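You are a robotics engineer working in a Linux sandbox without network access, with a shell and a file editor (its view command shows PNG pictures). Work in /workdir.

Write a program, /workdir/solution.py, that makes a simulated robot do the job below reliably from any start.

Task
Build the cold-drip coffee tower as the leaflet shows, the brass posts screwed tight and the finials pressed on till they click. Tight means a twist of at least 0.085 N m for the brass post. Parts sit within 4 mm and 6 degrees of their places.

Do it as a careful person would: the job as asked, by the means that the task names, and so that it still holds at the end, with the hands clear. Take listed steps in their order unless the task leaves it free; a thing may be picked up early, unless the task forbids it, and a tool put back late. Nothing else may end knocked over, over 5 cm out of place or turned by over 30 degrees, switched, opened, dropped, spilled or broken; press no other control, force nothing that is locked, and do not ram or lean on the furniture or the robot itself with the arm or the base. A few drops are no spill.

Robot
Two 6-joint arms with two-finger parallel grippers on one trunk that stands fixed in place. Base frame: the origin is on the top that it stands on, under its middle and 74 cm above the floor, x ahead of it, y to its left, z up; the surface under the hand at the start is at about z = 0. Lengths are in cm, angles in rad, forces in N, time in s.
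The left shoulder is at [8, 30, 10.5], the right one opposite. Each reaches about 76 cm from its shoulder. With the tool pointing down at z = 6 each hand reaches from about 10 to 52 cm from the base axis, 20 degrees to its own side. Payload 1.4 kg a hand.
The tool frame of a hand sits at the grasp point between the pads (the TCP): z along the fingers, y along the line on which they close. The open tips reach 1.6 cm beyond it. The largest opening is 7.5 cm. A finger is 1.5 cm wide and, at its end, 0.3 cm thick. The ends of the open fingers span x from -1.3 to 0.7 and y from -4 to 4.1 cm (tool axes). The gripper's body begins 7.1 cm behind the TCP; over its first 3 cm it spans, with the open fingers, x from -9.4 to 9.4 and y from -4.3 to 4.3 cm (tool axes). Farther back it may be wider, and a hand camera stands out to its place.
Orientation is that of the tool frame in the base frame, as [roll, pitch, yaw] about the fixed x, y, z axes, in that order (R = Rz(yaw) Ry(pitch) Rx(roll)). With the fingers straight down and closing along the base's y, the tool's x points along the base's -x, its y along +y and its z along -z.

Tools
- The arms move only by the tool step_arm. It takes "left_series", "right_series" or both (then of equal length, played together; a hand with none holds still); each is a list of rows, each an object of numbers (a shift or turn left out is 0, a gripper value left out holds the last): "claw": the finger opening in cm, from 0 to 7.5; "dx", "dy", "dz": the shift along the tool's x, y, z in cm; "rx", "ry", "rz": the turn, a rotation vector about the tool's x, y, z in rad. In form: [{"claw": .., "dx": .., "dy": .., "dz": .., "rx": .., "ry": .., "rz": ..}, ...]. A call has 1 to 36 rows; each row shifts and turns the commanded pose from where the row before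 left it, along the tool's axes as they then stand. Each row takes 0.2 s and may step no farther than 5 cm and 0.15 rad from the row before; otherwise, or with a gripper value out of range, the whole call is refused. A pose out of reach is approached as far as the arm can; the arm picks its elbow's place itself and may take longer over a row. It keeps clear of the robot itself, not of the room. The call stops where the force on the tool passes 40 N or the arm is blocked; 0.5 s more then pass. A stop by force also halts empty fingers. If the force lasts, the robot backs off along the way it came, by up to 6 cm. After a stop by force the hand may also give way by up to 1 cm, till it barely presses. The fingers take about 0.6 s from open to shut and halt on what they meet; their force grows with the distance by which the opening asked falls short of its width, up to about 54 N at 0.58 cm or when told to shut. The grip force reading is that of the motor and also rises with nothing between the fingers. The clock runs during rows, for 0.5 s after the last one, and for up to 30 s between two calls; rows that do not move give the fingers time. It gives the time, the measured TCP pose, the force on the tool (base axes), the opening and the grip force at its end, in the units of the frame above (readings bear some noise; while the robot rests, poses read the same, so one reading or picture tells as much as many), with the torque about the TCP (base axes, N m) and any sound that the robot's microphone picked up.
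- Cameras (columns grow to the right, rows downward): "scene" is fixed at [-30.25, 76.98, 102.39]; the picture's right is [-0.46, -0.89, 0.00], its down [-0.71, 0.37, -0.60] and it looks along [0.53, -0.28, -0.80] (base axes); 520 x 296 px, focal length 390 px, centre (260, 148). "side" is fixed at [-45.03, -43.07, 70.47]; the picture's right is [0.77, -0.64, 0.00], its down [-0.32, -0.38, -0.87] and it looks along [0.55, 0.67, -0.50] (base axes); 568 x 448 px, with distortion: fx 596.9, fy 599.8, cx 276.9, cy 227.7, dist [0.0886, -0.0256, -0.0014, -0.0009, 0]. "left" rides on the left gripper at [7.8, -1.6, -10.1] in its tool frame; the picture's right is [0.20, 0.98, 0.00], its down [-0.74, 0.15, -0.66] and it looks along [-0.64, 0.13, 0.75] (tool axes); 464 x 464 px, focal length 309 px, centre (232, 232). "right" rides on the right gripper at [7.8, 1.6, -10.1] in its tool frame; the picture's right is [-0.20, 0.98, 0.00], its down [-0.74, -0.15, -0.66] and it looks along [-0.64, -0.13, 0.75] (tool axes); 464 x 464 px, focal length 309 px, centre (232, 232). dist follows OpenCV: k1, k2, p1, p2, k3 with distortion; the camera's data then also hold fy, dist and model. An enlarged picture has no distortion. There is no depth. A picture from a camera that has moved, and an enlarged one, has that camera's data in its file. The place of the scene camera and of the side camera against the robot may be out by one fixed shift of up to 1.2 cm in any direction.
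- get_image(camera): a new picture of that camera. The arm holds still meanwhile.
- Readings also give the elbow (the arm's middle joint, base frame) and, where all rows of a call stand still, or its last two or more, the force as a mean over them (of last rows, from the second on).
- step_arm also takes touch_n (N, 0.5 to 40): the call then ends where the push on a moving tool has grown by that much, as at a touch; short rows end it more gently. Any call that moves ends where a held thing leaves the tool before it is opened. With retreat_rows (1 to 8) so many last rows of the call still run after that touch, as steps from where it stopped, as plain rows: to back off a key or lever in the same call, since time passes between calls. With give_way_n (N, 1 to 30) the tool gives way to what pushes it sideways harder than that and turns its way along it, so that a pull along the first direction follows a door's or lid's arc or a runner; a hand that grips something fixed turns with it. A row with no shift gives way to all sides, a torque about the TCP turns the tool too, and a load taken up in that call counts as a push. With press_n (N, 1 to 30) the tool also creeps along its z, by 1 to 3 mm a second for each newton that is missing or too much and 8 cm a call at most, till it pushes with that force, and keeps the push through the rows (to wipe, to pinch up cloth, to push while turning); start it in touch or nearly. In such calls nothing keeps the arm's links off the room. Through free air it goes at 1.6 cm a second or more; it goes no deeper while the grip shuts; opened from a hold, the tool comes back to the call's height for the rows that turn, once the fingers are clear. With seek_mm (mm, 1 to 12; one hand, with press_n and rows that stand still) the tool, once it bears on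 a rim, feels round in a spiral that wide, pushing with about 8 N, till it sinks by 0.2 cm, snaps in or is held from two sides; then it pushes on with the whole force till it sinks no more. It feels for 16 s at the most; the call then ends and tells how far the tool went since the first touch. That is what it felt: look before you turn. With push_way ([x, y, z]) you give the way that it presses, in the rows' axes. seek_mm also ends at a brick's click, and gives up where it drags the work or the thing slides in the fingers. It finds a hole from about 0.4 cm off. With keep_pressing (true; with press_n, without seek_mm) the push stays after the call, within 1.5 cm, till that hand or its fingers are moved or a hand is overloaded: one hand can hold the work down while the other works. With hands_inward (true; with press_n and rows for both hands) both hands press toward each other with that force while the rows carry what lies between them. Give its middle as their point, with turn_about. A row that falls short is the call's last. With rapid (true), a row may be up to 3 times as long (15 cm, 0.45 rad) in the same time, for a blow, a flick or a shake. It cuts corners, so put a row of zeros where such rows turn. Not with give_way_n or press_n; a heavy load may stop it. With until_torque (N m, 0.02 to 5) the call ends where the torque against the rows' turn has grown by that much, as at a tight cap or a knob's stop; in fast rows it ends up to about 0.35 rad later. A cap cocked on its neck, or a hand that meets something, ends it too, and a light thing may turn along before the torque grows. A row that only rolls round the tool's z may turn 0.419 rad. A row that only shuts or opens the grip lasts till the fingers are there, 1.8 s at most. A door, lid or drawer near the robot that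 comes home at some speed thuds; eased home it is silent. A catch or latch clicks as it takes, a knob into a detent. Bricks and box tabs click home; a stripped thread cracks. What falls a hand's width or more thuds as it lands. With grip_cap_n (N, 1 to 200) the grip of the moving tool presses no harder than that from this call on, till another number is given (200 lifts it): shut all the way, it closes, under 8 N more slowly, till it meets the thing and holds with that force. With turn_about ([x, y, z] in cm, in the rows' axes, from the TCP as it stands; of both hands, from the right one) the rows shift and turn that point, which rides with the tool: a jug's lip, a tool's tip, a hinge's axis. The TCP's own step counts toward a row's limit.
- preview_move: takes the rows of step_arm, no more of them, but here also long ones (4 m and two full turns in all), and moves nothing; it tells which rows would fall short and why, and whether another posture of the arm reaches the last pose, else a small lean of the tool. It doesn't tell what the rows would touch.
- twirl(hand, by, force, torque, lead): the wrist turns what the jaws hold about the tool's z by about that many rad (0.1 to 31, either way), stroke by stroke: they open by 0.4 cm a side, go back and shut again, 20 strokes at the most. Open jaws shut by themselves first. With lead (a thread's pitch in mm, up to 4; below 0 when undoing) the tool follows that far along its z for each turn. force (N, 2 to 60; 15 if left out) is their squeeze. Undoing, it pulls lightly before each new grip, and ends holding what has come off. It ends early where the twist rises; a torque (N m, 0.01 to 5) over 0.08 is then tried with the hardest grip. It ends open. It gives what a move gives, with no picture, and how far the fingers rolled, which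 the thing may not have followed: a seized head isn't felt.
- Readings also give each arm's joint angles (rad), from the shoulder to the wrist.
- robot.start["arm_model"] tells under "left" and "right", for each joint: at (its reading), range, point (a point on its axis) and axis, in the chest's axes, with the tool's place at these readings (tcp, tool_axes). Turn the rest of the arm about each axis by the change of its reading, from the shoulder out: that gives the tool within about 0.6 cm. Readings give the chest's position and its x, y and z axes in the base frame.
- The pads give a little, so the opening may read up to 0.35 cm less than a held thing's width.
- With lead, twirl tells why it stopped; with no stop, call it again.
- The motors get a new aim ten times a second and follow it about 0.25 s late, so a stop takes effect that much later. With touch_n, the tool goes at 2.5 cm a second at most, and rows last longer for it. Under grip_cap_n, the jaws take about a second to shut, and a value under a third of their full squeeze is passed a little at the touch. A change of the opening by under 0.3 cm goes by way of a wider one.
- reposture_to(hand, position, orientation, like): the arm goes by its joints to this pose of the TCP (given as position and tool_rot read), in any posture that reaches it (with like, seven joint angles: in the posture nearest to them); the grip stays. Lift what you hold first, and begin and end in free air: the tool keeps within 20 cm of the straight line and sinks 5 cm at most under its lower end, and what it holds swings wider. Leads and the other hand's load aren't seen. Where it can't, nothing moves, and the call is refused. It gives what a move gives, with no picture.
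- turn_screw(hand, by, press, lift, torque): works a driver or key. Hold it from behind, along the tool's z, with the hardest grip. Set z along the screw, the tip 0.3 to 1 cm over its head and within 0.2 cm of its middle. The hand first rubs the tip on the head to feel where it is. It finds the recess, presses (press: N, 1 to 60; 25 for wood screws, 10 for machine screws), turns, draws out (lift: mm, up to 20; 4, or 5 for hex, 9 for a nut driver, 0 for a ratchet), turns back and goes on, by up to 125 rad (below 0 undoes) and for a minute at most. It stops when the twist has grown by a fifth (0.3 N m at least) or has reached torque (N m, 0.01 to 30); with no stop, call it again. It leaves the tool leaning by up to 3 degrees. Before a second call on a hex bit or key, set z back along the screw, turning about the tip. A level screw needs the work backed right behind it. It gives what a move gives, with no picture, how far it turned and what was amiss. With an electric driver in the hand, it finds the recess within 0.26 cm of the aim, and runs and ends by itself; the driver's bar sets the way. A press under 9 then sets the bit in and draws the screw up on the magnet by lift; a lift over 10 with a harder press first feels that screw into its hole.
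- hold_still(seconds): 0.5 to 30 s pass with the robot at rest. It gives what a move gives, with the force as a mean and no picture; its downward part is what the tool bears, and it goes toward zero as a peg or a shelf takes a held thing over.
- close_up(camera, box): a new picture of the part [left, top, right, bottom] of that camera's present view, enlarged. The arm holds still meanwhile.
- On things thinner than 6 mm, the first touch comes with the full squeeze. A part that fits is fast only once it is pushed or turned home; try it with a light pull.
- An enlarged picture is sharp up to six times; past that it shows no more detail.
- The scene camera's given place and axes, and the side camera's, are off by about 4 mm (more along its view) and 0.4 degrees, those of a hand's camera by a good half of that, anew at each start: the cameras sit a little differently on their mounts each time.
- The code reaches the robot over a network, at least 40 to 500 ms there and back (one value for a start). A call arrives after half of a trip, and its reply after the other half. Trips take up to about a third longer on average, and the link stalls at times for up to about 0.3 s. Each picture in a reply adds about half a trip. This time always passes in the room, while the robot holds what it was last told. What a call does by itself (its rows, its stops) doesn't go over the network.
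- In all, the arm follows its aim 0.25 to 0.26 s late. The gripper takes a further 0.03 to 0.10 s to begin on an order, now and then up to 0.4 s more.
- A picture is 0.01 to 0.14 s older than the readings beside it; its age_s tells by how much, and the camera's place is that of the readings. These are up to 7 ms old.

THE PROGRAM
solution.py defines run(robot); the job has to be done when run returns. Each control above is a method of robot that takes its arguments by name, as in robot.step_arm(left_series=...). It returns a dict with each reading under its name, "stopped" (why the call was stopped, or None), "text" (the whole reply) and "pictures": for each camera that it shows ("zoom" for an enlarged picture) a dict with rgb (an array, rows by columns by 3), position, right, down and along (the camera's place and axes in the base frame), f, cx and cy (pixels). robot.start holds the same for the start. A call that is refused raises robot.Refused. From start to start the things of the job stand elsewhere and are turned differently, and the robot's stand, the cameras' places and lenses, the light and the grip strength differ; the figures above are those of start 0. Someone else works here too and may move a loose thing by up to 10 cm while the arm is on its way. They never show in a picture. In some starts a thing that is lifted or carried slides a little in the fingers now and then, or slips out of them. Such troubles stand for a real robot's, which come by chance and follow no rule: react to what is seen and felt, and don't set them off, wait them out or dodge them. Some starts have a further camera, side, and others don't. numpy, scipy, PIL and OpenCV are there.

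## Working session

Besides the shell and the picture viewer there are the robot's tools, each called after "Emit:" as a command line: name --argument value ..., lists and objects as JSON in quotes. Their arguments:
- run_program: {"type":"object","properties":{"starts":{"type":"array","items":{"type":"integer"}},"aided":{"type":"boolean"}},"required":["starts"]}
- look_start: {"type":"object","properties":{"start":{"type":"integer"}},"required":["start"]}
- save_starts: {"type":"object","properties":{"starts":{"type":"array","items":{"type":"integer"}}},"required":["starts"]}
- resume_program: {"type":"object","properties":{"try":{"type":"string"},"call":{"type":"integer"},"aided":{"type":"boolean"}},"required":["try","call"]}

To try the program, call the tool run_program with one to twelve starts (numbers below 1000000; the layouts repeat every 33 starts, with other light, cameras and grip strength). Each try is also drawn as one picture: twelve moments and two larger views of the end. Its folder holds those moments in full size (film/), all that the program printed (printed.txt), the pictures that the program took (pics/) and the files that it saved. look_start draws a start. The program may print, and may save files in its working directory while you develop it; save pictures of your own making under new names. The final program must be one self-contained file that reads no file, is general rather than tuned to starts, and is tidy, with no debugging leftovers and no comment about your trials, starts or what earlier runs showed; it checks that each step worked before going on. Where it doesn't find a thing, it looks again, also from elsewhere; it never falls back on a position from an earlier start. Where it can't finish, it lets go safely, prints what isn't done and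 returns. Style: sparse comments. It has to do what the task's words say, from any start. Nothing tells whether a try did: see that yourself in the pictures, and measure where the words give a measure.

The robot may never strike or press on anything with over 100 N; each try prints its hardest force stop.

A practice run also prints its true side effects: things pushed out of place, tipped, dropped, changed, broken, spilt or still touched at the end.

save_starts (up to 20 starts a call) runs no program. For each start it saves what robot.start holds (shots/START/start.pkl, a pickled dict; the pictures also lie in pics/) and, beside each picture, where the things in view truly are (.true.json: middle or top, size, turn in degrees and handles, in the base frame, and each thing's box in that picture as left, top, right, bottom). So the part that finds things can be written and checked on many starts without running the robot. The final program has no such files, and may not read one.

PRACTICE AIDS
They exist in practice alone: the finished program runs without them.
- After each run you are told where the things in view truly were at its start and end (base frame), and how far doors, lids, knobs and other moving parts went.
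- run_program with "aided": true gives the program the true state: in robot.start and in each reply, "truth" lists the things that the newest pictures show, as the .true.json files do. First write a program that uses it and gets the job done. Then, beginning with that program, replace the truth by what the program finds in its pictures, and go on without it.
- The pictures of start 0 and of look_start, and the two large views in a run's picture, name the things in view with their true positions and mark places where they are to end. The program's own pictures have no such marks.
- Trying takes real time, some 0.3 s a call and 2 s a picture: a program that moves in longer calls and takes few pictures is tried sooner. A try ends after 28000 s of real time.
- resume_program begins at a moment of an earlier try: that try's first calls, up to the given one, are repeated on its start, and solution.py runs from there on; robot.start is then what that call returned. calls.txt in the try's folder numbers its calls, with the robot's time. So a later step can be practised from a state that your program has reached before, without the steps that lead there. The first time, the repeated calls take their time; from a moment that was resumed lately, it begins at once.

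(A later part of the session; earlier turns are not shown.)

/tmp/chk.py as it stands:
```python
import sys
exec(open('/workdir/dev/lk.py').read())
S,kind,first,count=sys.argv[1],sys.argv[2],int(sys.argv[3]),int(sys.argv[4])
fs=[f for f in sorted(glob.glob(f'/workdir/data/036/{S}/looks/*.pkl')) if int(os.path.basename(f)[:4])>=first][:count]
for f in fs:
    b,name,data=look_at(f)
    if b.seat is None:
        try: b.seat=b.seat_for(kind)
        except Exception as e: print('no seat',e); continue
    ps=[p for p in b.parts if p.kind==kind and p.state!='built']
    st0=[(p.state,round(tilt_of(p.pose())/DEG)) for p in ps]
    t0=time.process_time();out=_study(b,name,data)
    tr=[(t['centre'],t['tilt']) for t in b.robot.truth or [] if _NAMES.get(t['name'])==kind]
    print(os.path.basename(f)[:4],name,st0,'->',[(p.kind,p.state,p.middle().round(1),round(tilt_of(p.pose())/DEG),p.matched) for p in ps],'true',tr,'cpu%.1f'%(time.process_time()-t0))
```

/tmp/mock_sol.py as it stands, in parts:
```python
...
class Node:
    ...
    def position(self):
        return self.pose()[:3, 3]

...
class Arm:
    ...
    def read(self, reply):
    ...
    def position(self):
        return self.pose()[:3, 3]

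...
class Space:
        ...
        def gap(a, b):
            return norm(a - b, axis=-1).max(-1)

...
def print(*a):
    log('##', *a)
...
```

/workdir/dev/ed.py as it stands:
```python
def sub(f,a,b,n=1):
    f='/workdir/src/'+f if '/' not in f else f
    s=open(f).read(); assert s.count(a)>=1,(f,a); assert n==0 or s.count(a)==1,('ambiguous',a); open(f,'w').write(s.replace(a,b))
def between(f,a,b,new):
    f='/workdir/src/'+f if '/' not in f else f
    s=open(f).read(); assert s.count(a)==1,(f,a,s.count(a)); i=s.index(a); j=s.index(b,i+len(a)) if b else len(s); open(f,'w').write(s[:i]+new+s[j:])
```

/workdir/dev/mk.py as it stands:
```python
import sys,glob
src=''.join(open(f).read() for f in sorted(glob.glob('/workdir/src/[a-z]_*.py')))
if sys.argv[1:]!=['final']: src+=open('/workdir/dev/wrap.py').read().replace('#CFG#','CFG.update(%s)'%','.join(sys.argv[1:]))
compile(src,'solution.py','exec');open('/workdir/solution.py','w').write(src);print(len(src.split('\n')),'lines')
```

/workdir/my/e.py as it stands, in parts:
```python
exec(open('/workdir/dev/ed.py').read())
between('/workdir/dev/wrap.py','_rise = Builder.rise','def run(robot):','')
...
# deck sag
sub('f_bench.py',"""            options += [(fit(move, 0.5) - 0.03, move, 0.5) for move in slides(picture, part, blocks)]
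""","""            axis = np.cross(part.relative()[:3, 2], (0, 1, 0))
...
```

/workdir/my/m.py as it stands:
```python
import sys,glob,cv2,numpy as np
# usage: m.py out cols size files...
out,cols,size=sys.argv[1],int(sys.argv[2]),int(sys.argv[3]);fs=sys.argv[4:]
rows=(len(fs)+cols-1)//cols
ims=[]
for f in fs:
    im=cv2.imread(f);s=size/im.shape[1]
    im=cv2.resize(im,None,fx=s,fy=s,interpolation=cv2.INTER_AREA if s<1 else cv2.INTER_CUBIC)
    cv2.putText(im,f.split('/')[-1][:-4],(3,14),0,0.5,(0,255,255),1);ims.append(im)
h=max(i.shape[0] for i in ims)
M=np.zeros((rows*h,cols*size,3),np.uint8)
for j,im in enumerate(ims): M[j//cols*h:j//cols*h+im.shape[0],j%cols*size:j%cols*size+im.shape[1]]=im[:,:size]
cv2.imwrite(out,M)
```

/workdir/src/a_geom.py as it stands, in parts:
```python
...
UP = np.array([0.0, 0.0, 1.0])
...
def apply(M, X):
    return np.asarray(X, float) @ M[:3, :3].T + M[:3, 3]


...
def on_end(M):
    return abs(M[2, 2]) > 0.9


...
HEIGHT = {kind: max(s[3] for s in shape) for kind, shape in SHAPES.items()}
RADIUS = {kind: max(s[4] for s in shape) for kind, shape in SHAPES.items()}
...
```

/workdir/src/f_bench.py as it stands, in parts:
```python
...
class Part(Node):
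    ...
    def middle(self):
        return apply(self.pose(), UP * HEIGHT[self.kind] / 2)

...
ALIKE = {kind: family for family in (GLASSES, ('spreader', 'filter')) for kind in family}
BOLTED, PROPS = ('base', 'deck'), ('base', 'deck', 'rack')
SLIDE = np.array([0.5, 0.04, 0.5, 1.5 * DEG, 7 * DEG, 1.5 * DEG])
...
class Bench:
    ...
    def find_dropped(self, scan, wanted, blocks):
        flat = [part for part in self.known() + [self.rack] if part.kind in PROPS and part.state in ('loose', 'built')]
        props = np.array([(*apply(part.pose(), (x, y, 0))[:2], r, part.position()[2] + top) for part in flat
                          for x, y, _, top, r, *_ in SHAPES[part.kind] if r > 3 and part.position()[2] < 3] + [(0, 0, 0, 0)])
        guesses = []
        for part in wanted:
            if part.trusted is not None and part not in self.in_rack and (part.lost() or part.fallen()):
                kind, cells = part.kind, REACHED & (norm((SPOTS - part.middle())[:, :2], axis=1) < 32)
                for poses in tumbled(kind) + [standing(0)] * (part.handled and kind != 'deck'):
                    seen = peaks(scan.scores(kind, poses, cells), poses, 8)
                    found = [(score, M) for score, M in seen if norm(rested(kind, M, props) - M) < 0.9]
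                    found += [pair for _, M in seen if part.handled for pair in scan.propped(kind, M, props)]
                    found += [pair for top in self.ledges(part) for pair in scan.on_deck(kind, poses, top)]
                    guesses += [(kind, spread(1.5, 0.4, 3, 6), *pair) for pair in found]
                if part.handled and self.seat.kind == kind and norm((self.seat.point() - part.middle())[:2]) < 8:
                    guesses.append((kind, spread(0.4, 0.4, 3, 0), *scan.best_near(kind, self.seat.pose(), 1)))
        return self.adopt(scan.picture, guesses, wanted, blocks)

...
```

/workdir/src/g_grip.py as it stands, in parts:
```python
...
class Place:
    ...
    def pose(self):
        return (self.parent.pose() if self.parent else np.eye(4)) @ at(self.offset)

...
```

```bash
cd /workdir && export OMP_NUM_THREADS=1; (python /tmp/chk.py 304 beaker 204 22 > /tmp/o1 2>&1 &  python /tmp/chk.py 305 collar 251 5 > /tmp/o2 2>&1; python /tmp/chk.py 306 wide 573 10 > /tmp/o3 2>&1; wait); cut -c1-220 /tmp/o1 /tmp/o2 /tmp/o3
```

```text
0207 left [('missing', 0)] -> [('beaker', 'missing', array([39.3, 31. ,  3.7]), 0, False)] true [([45.4, 24.9, 3.7], 73)] cpu3.2
0209 left [('missing', 0)] -> [('beaker', 'missing', array([39.3, 31. ,  3.7]), 0, False)] true [([45.4, 24.9, 3.7], 73)] cpu3.0
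0211 left [('missing', 0)] -> [('beaker', 'missing', array([39.3, 31. ,  3.7]), 0, False)] true [([45.4, 24.9, 3.7], 73)] cpu1.9
0213 left [('missing', 0)] -> [('beaker', 'loose', array([20.1, 26.9,  4. ]), 180, True)] true [([45.4, 24.9, 3.7], 73)] cpu3.6
0215 left [('missing', 0)] -> [('beaker', 'missing', array([39.3, 31. ,  3.7]), 0, False)] true [([45.4, 24.9, 3.7], 73)] cpu2.4
0219 side [('missing', 0)] -> [('beaker', 'missing', array([39.3, 31. ,  3.7]), 0, False)] true [([45.4, 24.9, 3.7], 73)] cpu4.3
0221 left [('missing', 0)] -> [('beaker', 'missing', array([39.3, 31. ,  3.7]), 0, False)] true [([45.4, 24.9, 3.7], 73)] cpu1.1
0223 left [('missing', 0)] -> [('beaker', 'missing', array([39.3, 31. ,  3.7]), 0, False)] true [([45.4, 24.9, 3.7], 73)] cpu0.9
0225 left [('missing', 0)] -> [('beaker', 'missing', array([39.3, 31. ,  3.7]), 0, False)] true [([45.4, 24.9, 3.7], 73)] cpu1.0
0227 right [('missing', 0)] -> [('beaker', 'missing', array([39.3, 31. ,  3.7]), 0, False)] true [([45.4, 24.9, 3.7], 73)] cpu0.3
0229 left [('missing', 0)] -> [('beaker', 'missing', array([39.3, 31. ,  3.7]), 0, False)] true [([45.4, 24.9, 3.7], 73)] cpu1.2
0231 left [('missing', 0)] -> [('beaker', 'missing', array([39.3, 31. ,  3.7]), 0, False)] true [([45.4, 24.9, 3.7], 73)] cpu2.2
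0233 left [('missing', 0)] -> [('beaker', 'missing', array([39.3, 31. ,  3.7]), 0, False)] true [([45.4, 24.9, 3.7], 73)] cpu0.8
0235 right [('missing', 0)] -> [('beaker', 'missing', array([39.3, 31. ,  3.7]), 0, False)] true [([45.4, 24.9, 3.7], 73)] cpu0.3
0237 left [('missing', 0)] -> [('beaker', 'loose', array([43.6, 22.5,  2.7]), 91, True)] true [([45.4, 24.9, 3.7], 73)] cpu2.7
0239 left [('loose', 91)] -> [('beaker', 'loose', array([43.6, 22.5,  2.7]), 91, False)] true [([45.4, 24.9, 3.7], 73)] cpu1.8
0241 left [('loose', 91)] -> [('beaker', 'missing', array([39.3, 31. ,  3.7]), 0, False)] true [([45.4, 24.9, 3.7], 73)] cpu2.2
0242 side [('missing', 0)] -> [('beaker', 'missing', array([39.3, 31. ,  3.7]), 0, False)] true [([45.4, 24.9, 3.7], 73)] cpu2.8
0244 left [('missing', 0)] -> [('beaker', 'missing', array([39.3, 31. ,  3.7]), 0, False)] true [([45.4, 24.9, 3.7], 73)] cpu1.9
0246 left [('missing', 0)] -> [('beaker', 'loose', array([20. , 27. ,  3.9]), 178, True)] true [([45.4, 24.9, 3.7], 73)] cpu2.3
0248 left [('missing', 0)] -> [('beaker', 'loose', array([19.9, 26.8,  4.1]), 180, True)] true [([45.4, 24.9, 3.7], 73)] cpu3.6
0250 left [('missing', 0)] -> [('beaker', 'missing', array([39.3, 31. ,  3.7]), 0, False)] true [([45.4, 24.9, 3.7], 73)] cpu3.0
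0254 left [('missing', 0)] -> [('collar', 'missing', array([36.3, 27. ,  0.8]), 0, False)] true [([36.6, 27.0, 8.8], 0)] cpu0.8
0256 left [('missing', 0)] -> [('collar', 'missing', array([36.3, 27. ,  0.8]), 0, False)] true [([36.6, 27.0, 8.8], 0)] cpu0.8
0258 left [('missing', 0)] -> [('collar', 'loose', array([36.6, 27. ,  8.8]), 2, True)] true [([36.6, 27.0, 8.8], 0)] cpu0.8
0260 left [('missing', 0)] -> [('collar', 'loose', array([36.7, 27. ,  8.7]), 1, True)] true [([36.6, 27.0, 8.8], 0)] cpu0.7
0261 side [('missing', 0)] -> [('collar', 'loose', array([36.7, 26.9,  8.6]), 1, True)] true [([36.6, 27.0, 8.8], 0)] cpu0.8
0576 left [('missing', 0)] -> [('wide', 'missing', array([39.4, 34.6,  3.6]), 0, False)] true [([53.0, 41.4, 3.5], 54)] cpu1.9
0578 left [('missing', 0)] -> [('wide', 'loose', array([34.7, 25.6,  5.5]), 91, True)] true [([53.0, 41.4, 3.5], 54)] cpu2.9
0580 left [('loose', 91)] -> [('wide', 'loose', array([34.7, 25.6,  5.5]), 91, False)] true [([53.0, 41.4, 3.5], 54)] cpu3.3
0582 left [('loose', 91)] -> [('wide', 'loose', array([34.7, 25.6,  5.5]), 91, False)] true [([53.0, 41.4, 3.5], 54)] cpu0.5
0584 left [('missing', 0)] -> [('wide', 'missing', array([39.4, 34.6,  3.6]), 0, False)] true [([53.0, 41.4, 3.5], 54)] cpu2.8
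0586 left [('missing', 0)] -> [('wide', 'missing', array([39.4, 34.6,  3.6]), 0, False)] true [([53.0, 41.4, 3.5], 54)] cpu0.7
0587 side [('missing', 0)] -> [('wide', 'missing', array([39.4, 34.6,  3.6]), 0, False)] true [([53.0, 41.4, 3.5], 54)] cpu3.8
0589 left [('missing', 0)] -> [('wide', 'missing', array([39.4, 34.6,  3.6]), 0, False)] true [([53.0, 41.4, 3.5], 54)] cpu2.8
0591 left [('missing', 0)] -> [('wide', 'missing', array([39.4, 34.6,  3.6]), 0, False)] true [([53.0, 41.4, 3.5], 54)] cpu1.4
0593 left [('missing', 0)] -> [('wide', 'missing', array([39.4, 34.6,  3.6]), 0, False)] true [([53.0, 41.4, 3.5], 54)] cpu0.7
```

```bash
cd /workdir && export OMP_NUM_THREADS=1; (python /tmp/chk.py 308 beaker 211 9 > /tmp/o1 2>&1 &  python /tmp/chk.py 310 beaker 204 9 > /tmp/o2 2>&1;  wait); cut -c1-220 /tmp/o1 /tmp/o2
```

```text
0214 left [('missing', 0)] -> [('beaker', 'loose', array([52.3, -3.7,  2.4]), 89, True)] true [([51.9, -3.3, 2.8], 90)] cpu3.4
0216 right [('loose', 89)] -> [('beaker', 'loose', array([51.9, -3.3,  2.7]), 89, True)] true [([51.9, -3.3, 2.8], 90)] cpu0.3
0219 right [('loose', 89)] -> [('beaker', 'loose', array([51.9, -3.2,  2.8]), 89, True)] true [([51.9, -3.3, 2.8], 90)] cpu0.2
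0221 right [('loose', 89)] -> [('beaker', 'loose', array([51.8, -3.2,  2.8]), 90, True)] true [([51.9, -3.3, 2.8], 90)] cpu0.2
0228 right [('held', 1)] -> [('beaker', 'held', array([30.8, 31.2, 12.7]), 1, True)] true [([30.9, 31.2, 12.8], 179)] cpu0.5
0231 right [('held', 0)] -> [('beaker', 'held', array([30.7, 31.2,  4.3]), 1, True)] true [([30.8, 31.2, 4.3], 179)] cpu0.3
0239 left [('loose', 0)] -> [('beaker', 'loose', array([30.9, 31.3,  3.7]), 180, True)] true [([31.1, 31.3, 3.7], 180)] cpu0.2
0241 left [('loose', 0)] -> [('beaker', 'loose', array([30.9, 31.3,  3.7]), 180, True)] true [([31.1, 31.3, 3.7], 180)] cpu0.3
0247 left [('held', 0)] -> [('beaker', 'held', array([11.3,  7.3, 13. ]), 0, True)] true [([11.5, 7.3, 13.0], 180)] cpu1.0
0207 left [('missing', 0)] -> [('beaker', 'loose', array([38.4, 13.8,  3. ]), 91, True)] true [([38.5, 13.9, 2.8], 90)] cpu2.4
0209 left [('loose', 88)] -> [('beaker', 'loose', array([38.5, 13.9,  2.8]), 91, True)] true [([38.5, 13.9, 2.8], 90)] cpu0.4
0211 left [('loose', 91)] -> [('beaker', 'loose', array([38.5, 13.9,  2.8]), 91, True)] true [([38.5, 13.9, 2.8], 90)] cpu0.3
0213 left [('loose', 91)] -> [('beaker', 'loose', array([38.5, 13.9,  2.9]), 91, True)] true [([38.5, 13.9, 2.8], 90)] cpu0.3
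0218 left [('held', 90)] -> [('beaker', 'held', array([11.6, 55.1, 12.2]), 90, True)] true [([11.1, 54.8, 12.1], 89)] cpu0.7
0221 left [('held', 90)] -> [('beaker', 'held', array([11.5, 55.1,  3.6]), 90, True)] true [([11.1, 54.8, 3.5], 89)] cpu0.7
0229 left [('loose', 90)] -> [('beaker', 'loose', array([11.7, 55.5,  2.8]), 90, True)] true [([11.3, 55.2, 2.8], 90)] cpu0.3
0231 left [('loose', 90)] -> [('beaker', 'loose', array([11.7, 55.5,  2.8]), 90, True)] true [([11.3, 55.2, 2.8], 90)] cpu0.2
0234 left [('loose', 90)] -> [('beaker', 'loose', array([11.8, 55.5,  2.8]), 89, True)] true [([11.3, 55.2, 2.8], 90)] cpu0.1
```

```bash
cd /workdir && for f in data/*/*/log.txt; do grep -q INJECT $f && continue; grep -H -E "^## .*(slipped|hangs)" $f | cut -c1-90; done | sort | uniq -c; ls data; for r in $(ls data); do echo -n "$r:$(ls data/$r | wc -l) "; done; ls runs | tail -30 | tr '\n' ' '; df -h /workdir | tail -1
```

```text
      1 data/022/3/log.txt:## the deck slipped out of the fingers; trying again
      1 data/022/3/log.txt:## the spreader slipped out of the fingers; trying again
      1 data/022/7/log.txt:## the deck slipped out of the fingers; trying again
      1 data/023/20/log.txt:## the finial slipped out of the fingers; trying again
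      1 data/023/21/log.txt:## the black slipped out of the fingers; trying again
      1 data/023/24/log.txt:## the spreader slipped out of the fingers; trying again
      1 data/026/22/log.txt:## the deck slipped out of the fingers; trying again
      1 data/026/29/log.txt:## the brass slipped out of the fingers; trying again
      1 data/026/31/log.txt:## the beaker slipped out of the fingers; trying again
      1 data/026/31/log.txt:## the valve slipped out of the fingers; trying again
      1 data/026/32/log.txt:## the narrow slipped out of the fingers; trying again
      1 data/027/33/log.txt:## the brass slipped out of the fingers; trying again
      1 data/027/36/log.txt:## the black slipped out of the fingers; trying again
      2 data/029/46/log.txt:## the deck slipped out of the fingers; trying again
      1 data/029/46/log.txt:## the finial slipped out of the fingers; trying again
      1 data/029/46/log.txt:## the wide slipped out of the fingers; trying again
      1 data/033/113/log.txt:## the brass slipped out of the fingers; trying again
014_start15
015_start1
015_start13
015_start17
015_start19
015_start21
015_start23
015_start27
015_start3
015_start30
015_start4
015_start6
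015_start7
020
022
023
024
026
027
029
033
034
035
036
prev.pkl
real_refused.pkl
014_start15:1 015_start1:2 015_start13:2 015_start17:2 015_start19:2 015_start21:2 015_start23:2 015_start27:2 015_start3:2 015_start30:2 015_start4:2 015_start6:2 015_start7:2 020:4 022:12 023:12 024:8 026:12 027:12 029:12 033:12 034:12 035:5 036:12 prev.pkl:1 real_refused.pkl:1 033_start155 034_start113 034_start138 034_start200 034_start201 034_start202 034_start203 034_start204 034_start205 034_start206 034_start207 034_start209 034_start210 035_start113 035_start138 035_start200 035_start204 035_start209 036_start300 036_start301 036_start302 036_start303 036_start304 036_start305 036_start306 036_start308 036_start309 036_start310 036_start311 036_start312 /dev/vda        252G   18G   64G  22% /
```

```bash
cd /workdir && python my/m.py /tmp/m.png 3 520 data/036/304/views/{0207,0209,0237}.jpg data/036/306/views/{0576,0578,0584}.jpg
```

```text
(no output)
```

View /tmp/m.png

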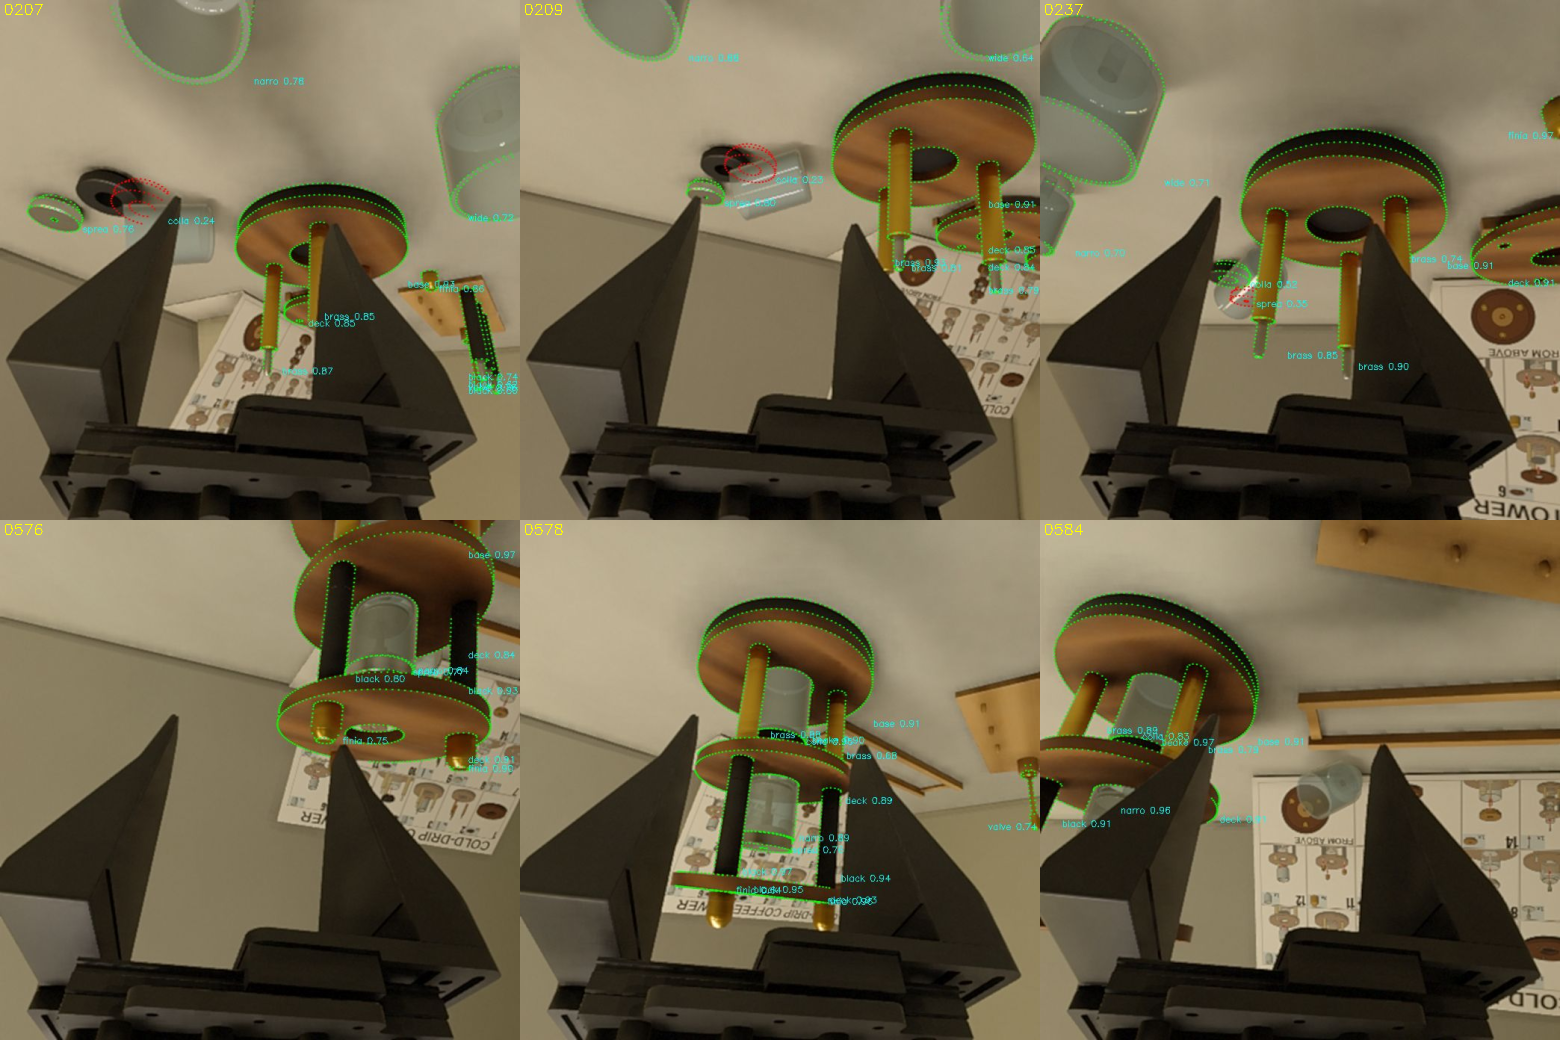

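```bash
cd /workdir && cat > /tmp/e7.py <<'EOF'
exec(open('/workdir/dev/ed.py').read())
sub('f_bench.py',"('base', 'deck', 'rack')","('base', 'deck', 'rack', 'collar', 'spreader', 'lid')")
sub('f_bench.py',"if r > 3 and part.position()[2] < 3","if r > 2.3 and part.position()[2] < 3")
EOF
python /tmp/e7.py; export OMP_NUM_THREADS=1; python /tmp/chk.py 304 beaker 204 24 2>&1 | cut -c1-200
```

```text
0207 left [('missing', 0)] -> [('beaker', 'loose', array([45.6, 24.8,  3.7]), 73, True)] true [([45.4, 24.9, 3.7], 73)] cpu3.3
0209 left [('missing', 0)] -> [('beaker', 'loose', array([45.4, 24.9,  3.8]), 73, True)] true [([45.4, 24.9, 3.7], 73)] cpu2.8
0211 left [('missing', 0)] -> [('beaker', 'loose', array([45.7, 24.9,  3.6]), 72, True)] true [([45.4, 24.9, 3.7], 73)] cpu1.8
0213 left [('missing', 0)] -> [('beaker', 'loose', array([20.1, 26.9,  4. ]), 180, True)] true [([45.4, 24.9, 3.7], 73)] cpu2.7
0215 left [('missing', 0)] -> [('beaker', 'loose', array([45.9, 24.8,  3.6]), 107, True)] true [([45.4, 24.9, 3.7], 73)] cpu2.1
0219 side [('missing', 0)] -> [('beaker', 'loose', array([45.8, 25. ,  3.5]), 107, True)] true [([45.4, 24.9, 3.7], 73)] cpu4.2
0221 left [('missing', 0)] -> [('beaker', 'missing', array([39.3, 31. ,  3.7]), 0, False)] true [([45.4, 24.9, 3.7], 73)] cpu1.4
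0223 left [('missing', 0)] -> [('beaker', 'missing', array([39.3, 31. ,  3.7]), 0, False)] true [([45.4, 24.9, 3.7], 73)] cpu1.4
0225 left [('missing', 0)] -> [('beaker', 'missing', array([39.3, 31. ,  3.7]), 0, False)] true [([45.4, 24.9, 3.7], 73)] cpu1.1
0227 right [('missing', 0)] -> [('beaker', 'missing', array([39.3, 31. ,  3.7]), 0, False)] true [([45.4, 24.9, 3.7], 73)] cpu0.3
0229 left [('missing', 0)] -> [('beaker', 'missing', array([39.3, 31. ,  3.7]), 0, False)] true [([45.4, 24.9, 3.7], 73)] cpu1.3
0231 left [('missing', 0)] -> [('beaker', 'missing', array([39.3, 31. ,  3.7]), 0, False)] true [([45.4, 24.9, 3.7], 73)] cpu3.0
0233 left [('missing', 0)] -> [('beaker', 'missing', array([39.3, 31. ,  3.7]), 0, False)] true [([45.4, 24.9, 3.7], 73)] cpu0.8
0235 right [('missing', 0)] -> [('beaker', 'missing', array([39.3, 31. ,  3.7]), 0, False)] true [([45.4, 24.9, 3.7], 73)] cpu0.2
0237 left [('missing', 0)] -> [('beaker', 'loose', array([43.6, 22.5,  2.7]), 91, True)] true [([45.4, 24.9, 3.7], 73)] cpu3.2
0239 left [('loose', 91)] -> [('beaker', 'loose', array([45.7, 24.9,  3.7]), 73, True)] true [([45.4, 24.9, 3.7], 73)] cpu2.4
0241 left [('loose', 91)] -> [('beaker', 'missing', array([39.3, 31. ,  3.7]), 0, False)] true [([45.4, 24.9, 3.7], 73)] cpu2.8
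0242 side [('missing', 0)] -> [('beaker', 'loose', array([46. , 25.4,  2.7]), 107, True)] true [([45.4, 24.9, 3.7], 73)] cpu4.3
0244 left [('missing', 0)] -> [('beaker', 'loose', array([45.6, 25. ,  3.7]), 75, True)] true [([45.4, 24.9, 3.7], 73)] cpu4.0
0246 left [('missing', 0)] -> [('beaker', 'loose', array([45.5, 24.9,  3.7]), 74, True)] true [([45.4, 24.9, 3.7], 73)] cpu3.9
0248 left [('missing', 0)] -> [('beaker', 'loose', array([19.9, 26.8,  4.1]), 180, True)] true [([45.4, 24.9, 3.7], 73)] cpu4.5
0250 left [('missing', 0)] -> [('beaker', 'missing', array([39.3, 31. ,  3.7]), 0, False)] true [([45.4, 24.9, 3.7], 73)] cpu2.7
0252 left [('missing', 0)] -> [('beaker', 'missing', array([39.3, 31. ,  3.7]), 0, False)] true [([45.4, 24.9, 3.7], 73)] cpu3.3
0258 scene [('missing', 0)] -> [('beaker', 'loose', array([45.6, 24.9,  3.7]), 74, True)] true [([45.4, 24.9, 3.7], 73)] cpu7.3
```

```bash
cd /workdir && cat > /tmp/e8.py <<'EOF'
exec(open('/workdir/dev/ed.py').read())
between('f_bench.py',"        gap, reach = apply(M, UP * HEIGHT[kind] / 2) - self.middle()","\n\nLOOSE_KINDS","""        gap, radii = apply(M, UP * HEIGHT[kind] / 2) - self.middle(), np.array([RADIUS[kind], RADIUS[self.kind]])
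        halves = np.array([HEIGHT[kind], HEIGHT[self.kind]]) / 2
        if self.state != 'loose':
            return self.state == 'built' and np.ptp(halves) < 0.5 and norm(gap) < 2
        if on_end(M) and on_end(self.pose()):
            return norm(gap[:2]) < radii.sum() - 0.5 and abs(gap[2]) < halves.sum() - 0.5
        return norm(gap) < np.minimum(radii, halves).sum() - 0.5
""")
EOF
cat dev/ed.py; python /tmp/e8.py; sed -n 38,56p src/f_bench.py; export OMP_NUM_THREADS=1; python /tmp/chk.py 304 beaker 213 1 2>&1 | cut -c1-200;  python /tmp/chk.py 304 beaker 248 1 2>&1 | cut -c1-200
```

```text
def sub(f,a,b,n=1):
    f='/workdir/src/'+f if '/' not in f else f
    s=open(f).read(); assert s.count(a)>=1,(f,a); assert n==0 or s.count(a)==1,('ambiguous',a); open(f,'w').write(s.replace(a,b))
def between(f,a,b,new):
    f='/workdir/src/'+f if '/' not in f else f
    s=open(f).read(); assert s.count(a)==1,(f,a,s.count(a)); i=s.index(a); j=s.index(b,i+len(a)) if b else len(s); open(f,'w').write(s[:i]+new+s[j:])

    def overlaps(self, kind, M):
        """Tells whether a part of that kind at M would be in this one."""
        gap, radii = apply(M, UP * HEIGHT[kind] / 2) - self.middle(), np.array([RADIUS[kind], RADIUS[self.kind]])
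        halves = np.array([HEIGHT[kind], HEIGHT[self.kind]]) / 2
        if self.state != 'loose':
            return self.state == 'built' and np.ptp(halves) < 0.5 and norm(gap) < 2
        if on_end(M) and on_end(self.pose()):
            return norm(gap[:2]) < radii.sum() - 0.5 and abs(gap[2]) < halves.sum() - 0.5
        return norm(gap) < np.minimum(radii, halves).sum() - 0.5


LOOSE_KINDS = ['base', 'deck', 'deck', 'collar', 'lid', *GLASSES, 'spreader', 'filter', 'finial', 'finial', 'finial']
ALIKE = {kind: family for family in (GLASSES, ('spreader', 'filter')) for kind in family}
BOLTED, PROPS = ('base', 'deck'), ('base', 'deck', 'rack', 'collar', 'spreader', 'lid')
SLIDE = np.array([0.5, 0.04, 0.5, 1.5 * DEG, 7 * DEG, 1.5 * DEG])


def trial(picture, M, members, others, blocks, sigma=spread(1.5, 0.03, 0.3, 0)):
0213 left [('missing', 0)] -> [('beaker', 'missing', array([39.3, 31. ,  3.7]), 0, False)] true [([45.4, 24.9, 3.7], 73)] cpu3.6
0248 left [('missing', 0)] -> [('beaker', 'missing', array([39.3, 31. ,  3.7]), 0, False)] true [([45.4, 24.9, 3.7], 73)] cpu4.2
```

```bash
cd /workdir && python dev/mk.py calls=1300 pics=420 cpu=800 drops=3 "kinds=['beaker','beaker','narrow','narrow','wide','valve','valve','spreader','deck','finial']" "real=(0.3,0.67,0.03)"; python - <<'EOF'
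import numpy as np
K=['beaker','beaker','narrow','narrow','wide','valve','valve','spreader','deck','finial']
for S in range(313,330):
    rng=np.random.default_rng(S);print(S,S%33,rng.choice(K,3,replace=False))
EOF
```

```text
2711 lines
313 16 ['finial' 'narrow' 'valve']
314 17 ['narrow' 'deck' 'valve']
315 18 ['valve' 'spreader' 'beaker']
316 19 ['deck' 'wide' 'beaker']
317 20 ['deck' 'finial' 'beaker']
318 21 ['deck' 'beaker' 'finial']
319 22 ['beaker' 'spreader' 'finial']
320 23 ['spreader' 'narrow' 'finial']
321 24 ['narrow' 'valve' 'beaker']
322 25 ['finial' 'beaker' 'narrow']
323 26 ['narrow' 'valve' 'finial']
324 27 ['narrow' 'finial' 'narrow']
325 28 ['beaker' 'valve' 'wide']
326 29 ['finial' 'beaker' 'beaker']
327 30 ['valve' 'finial' 'narrow']
328 31 ['narrow' 'wide' 'deck']
329 32 ['narrow' 'deck' 'valve']
```

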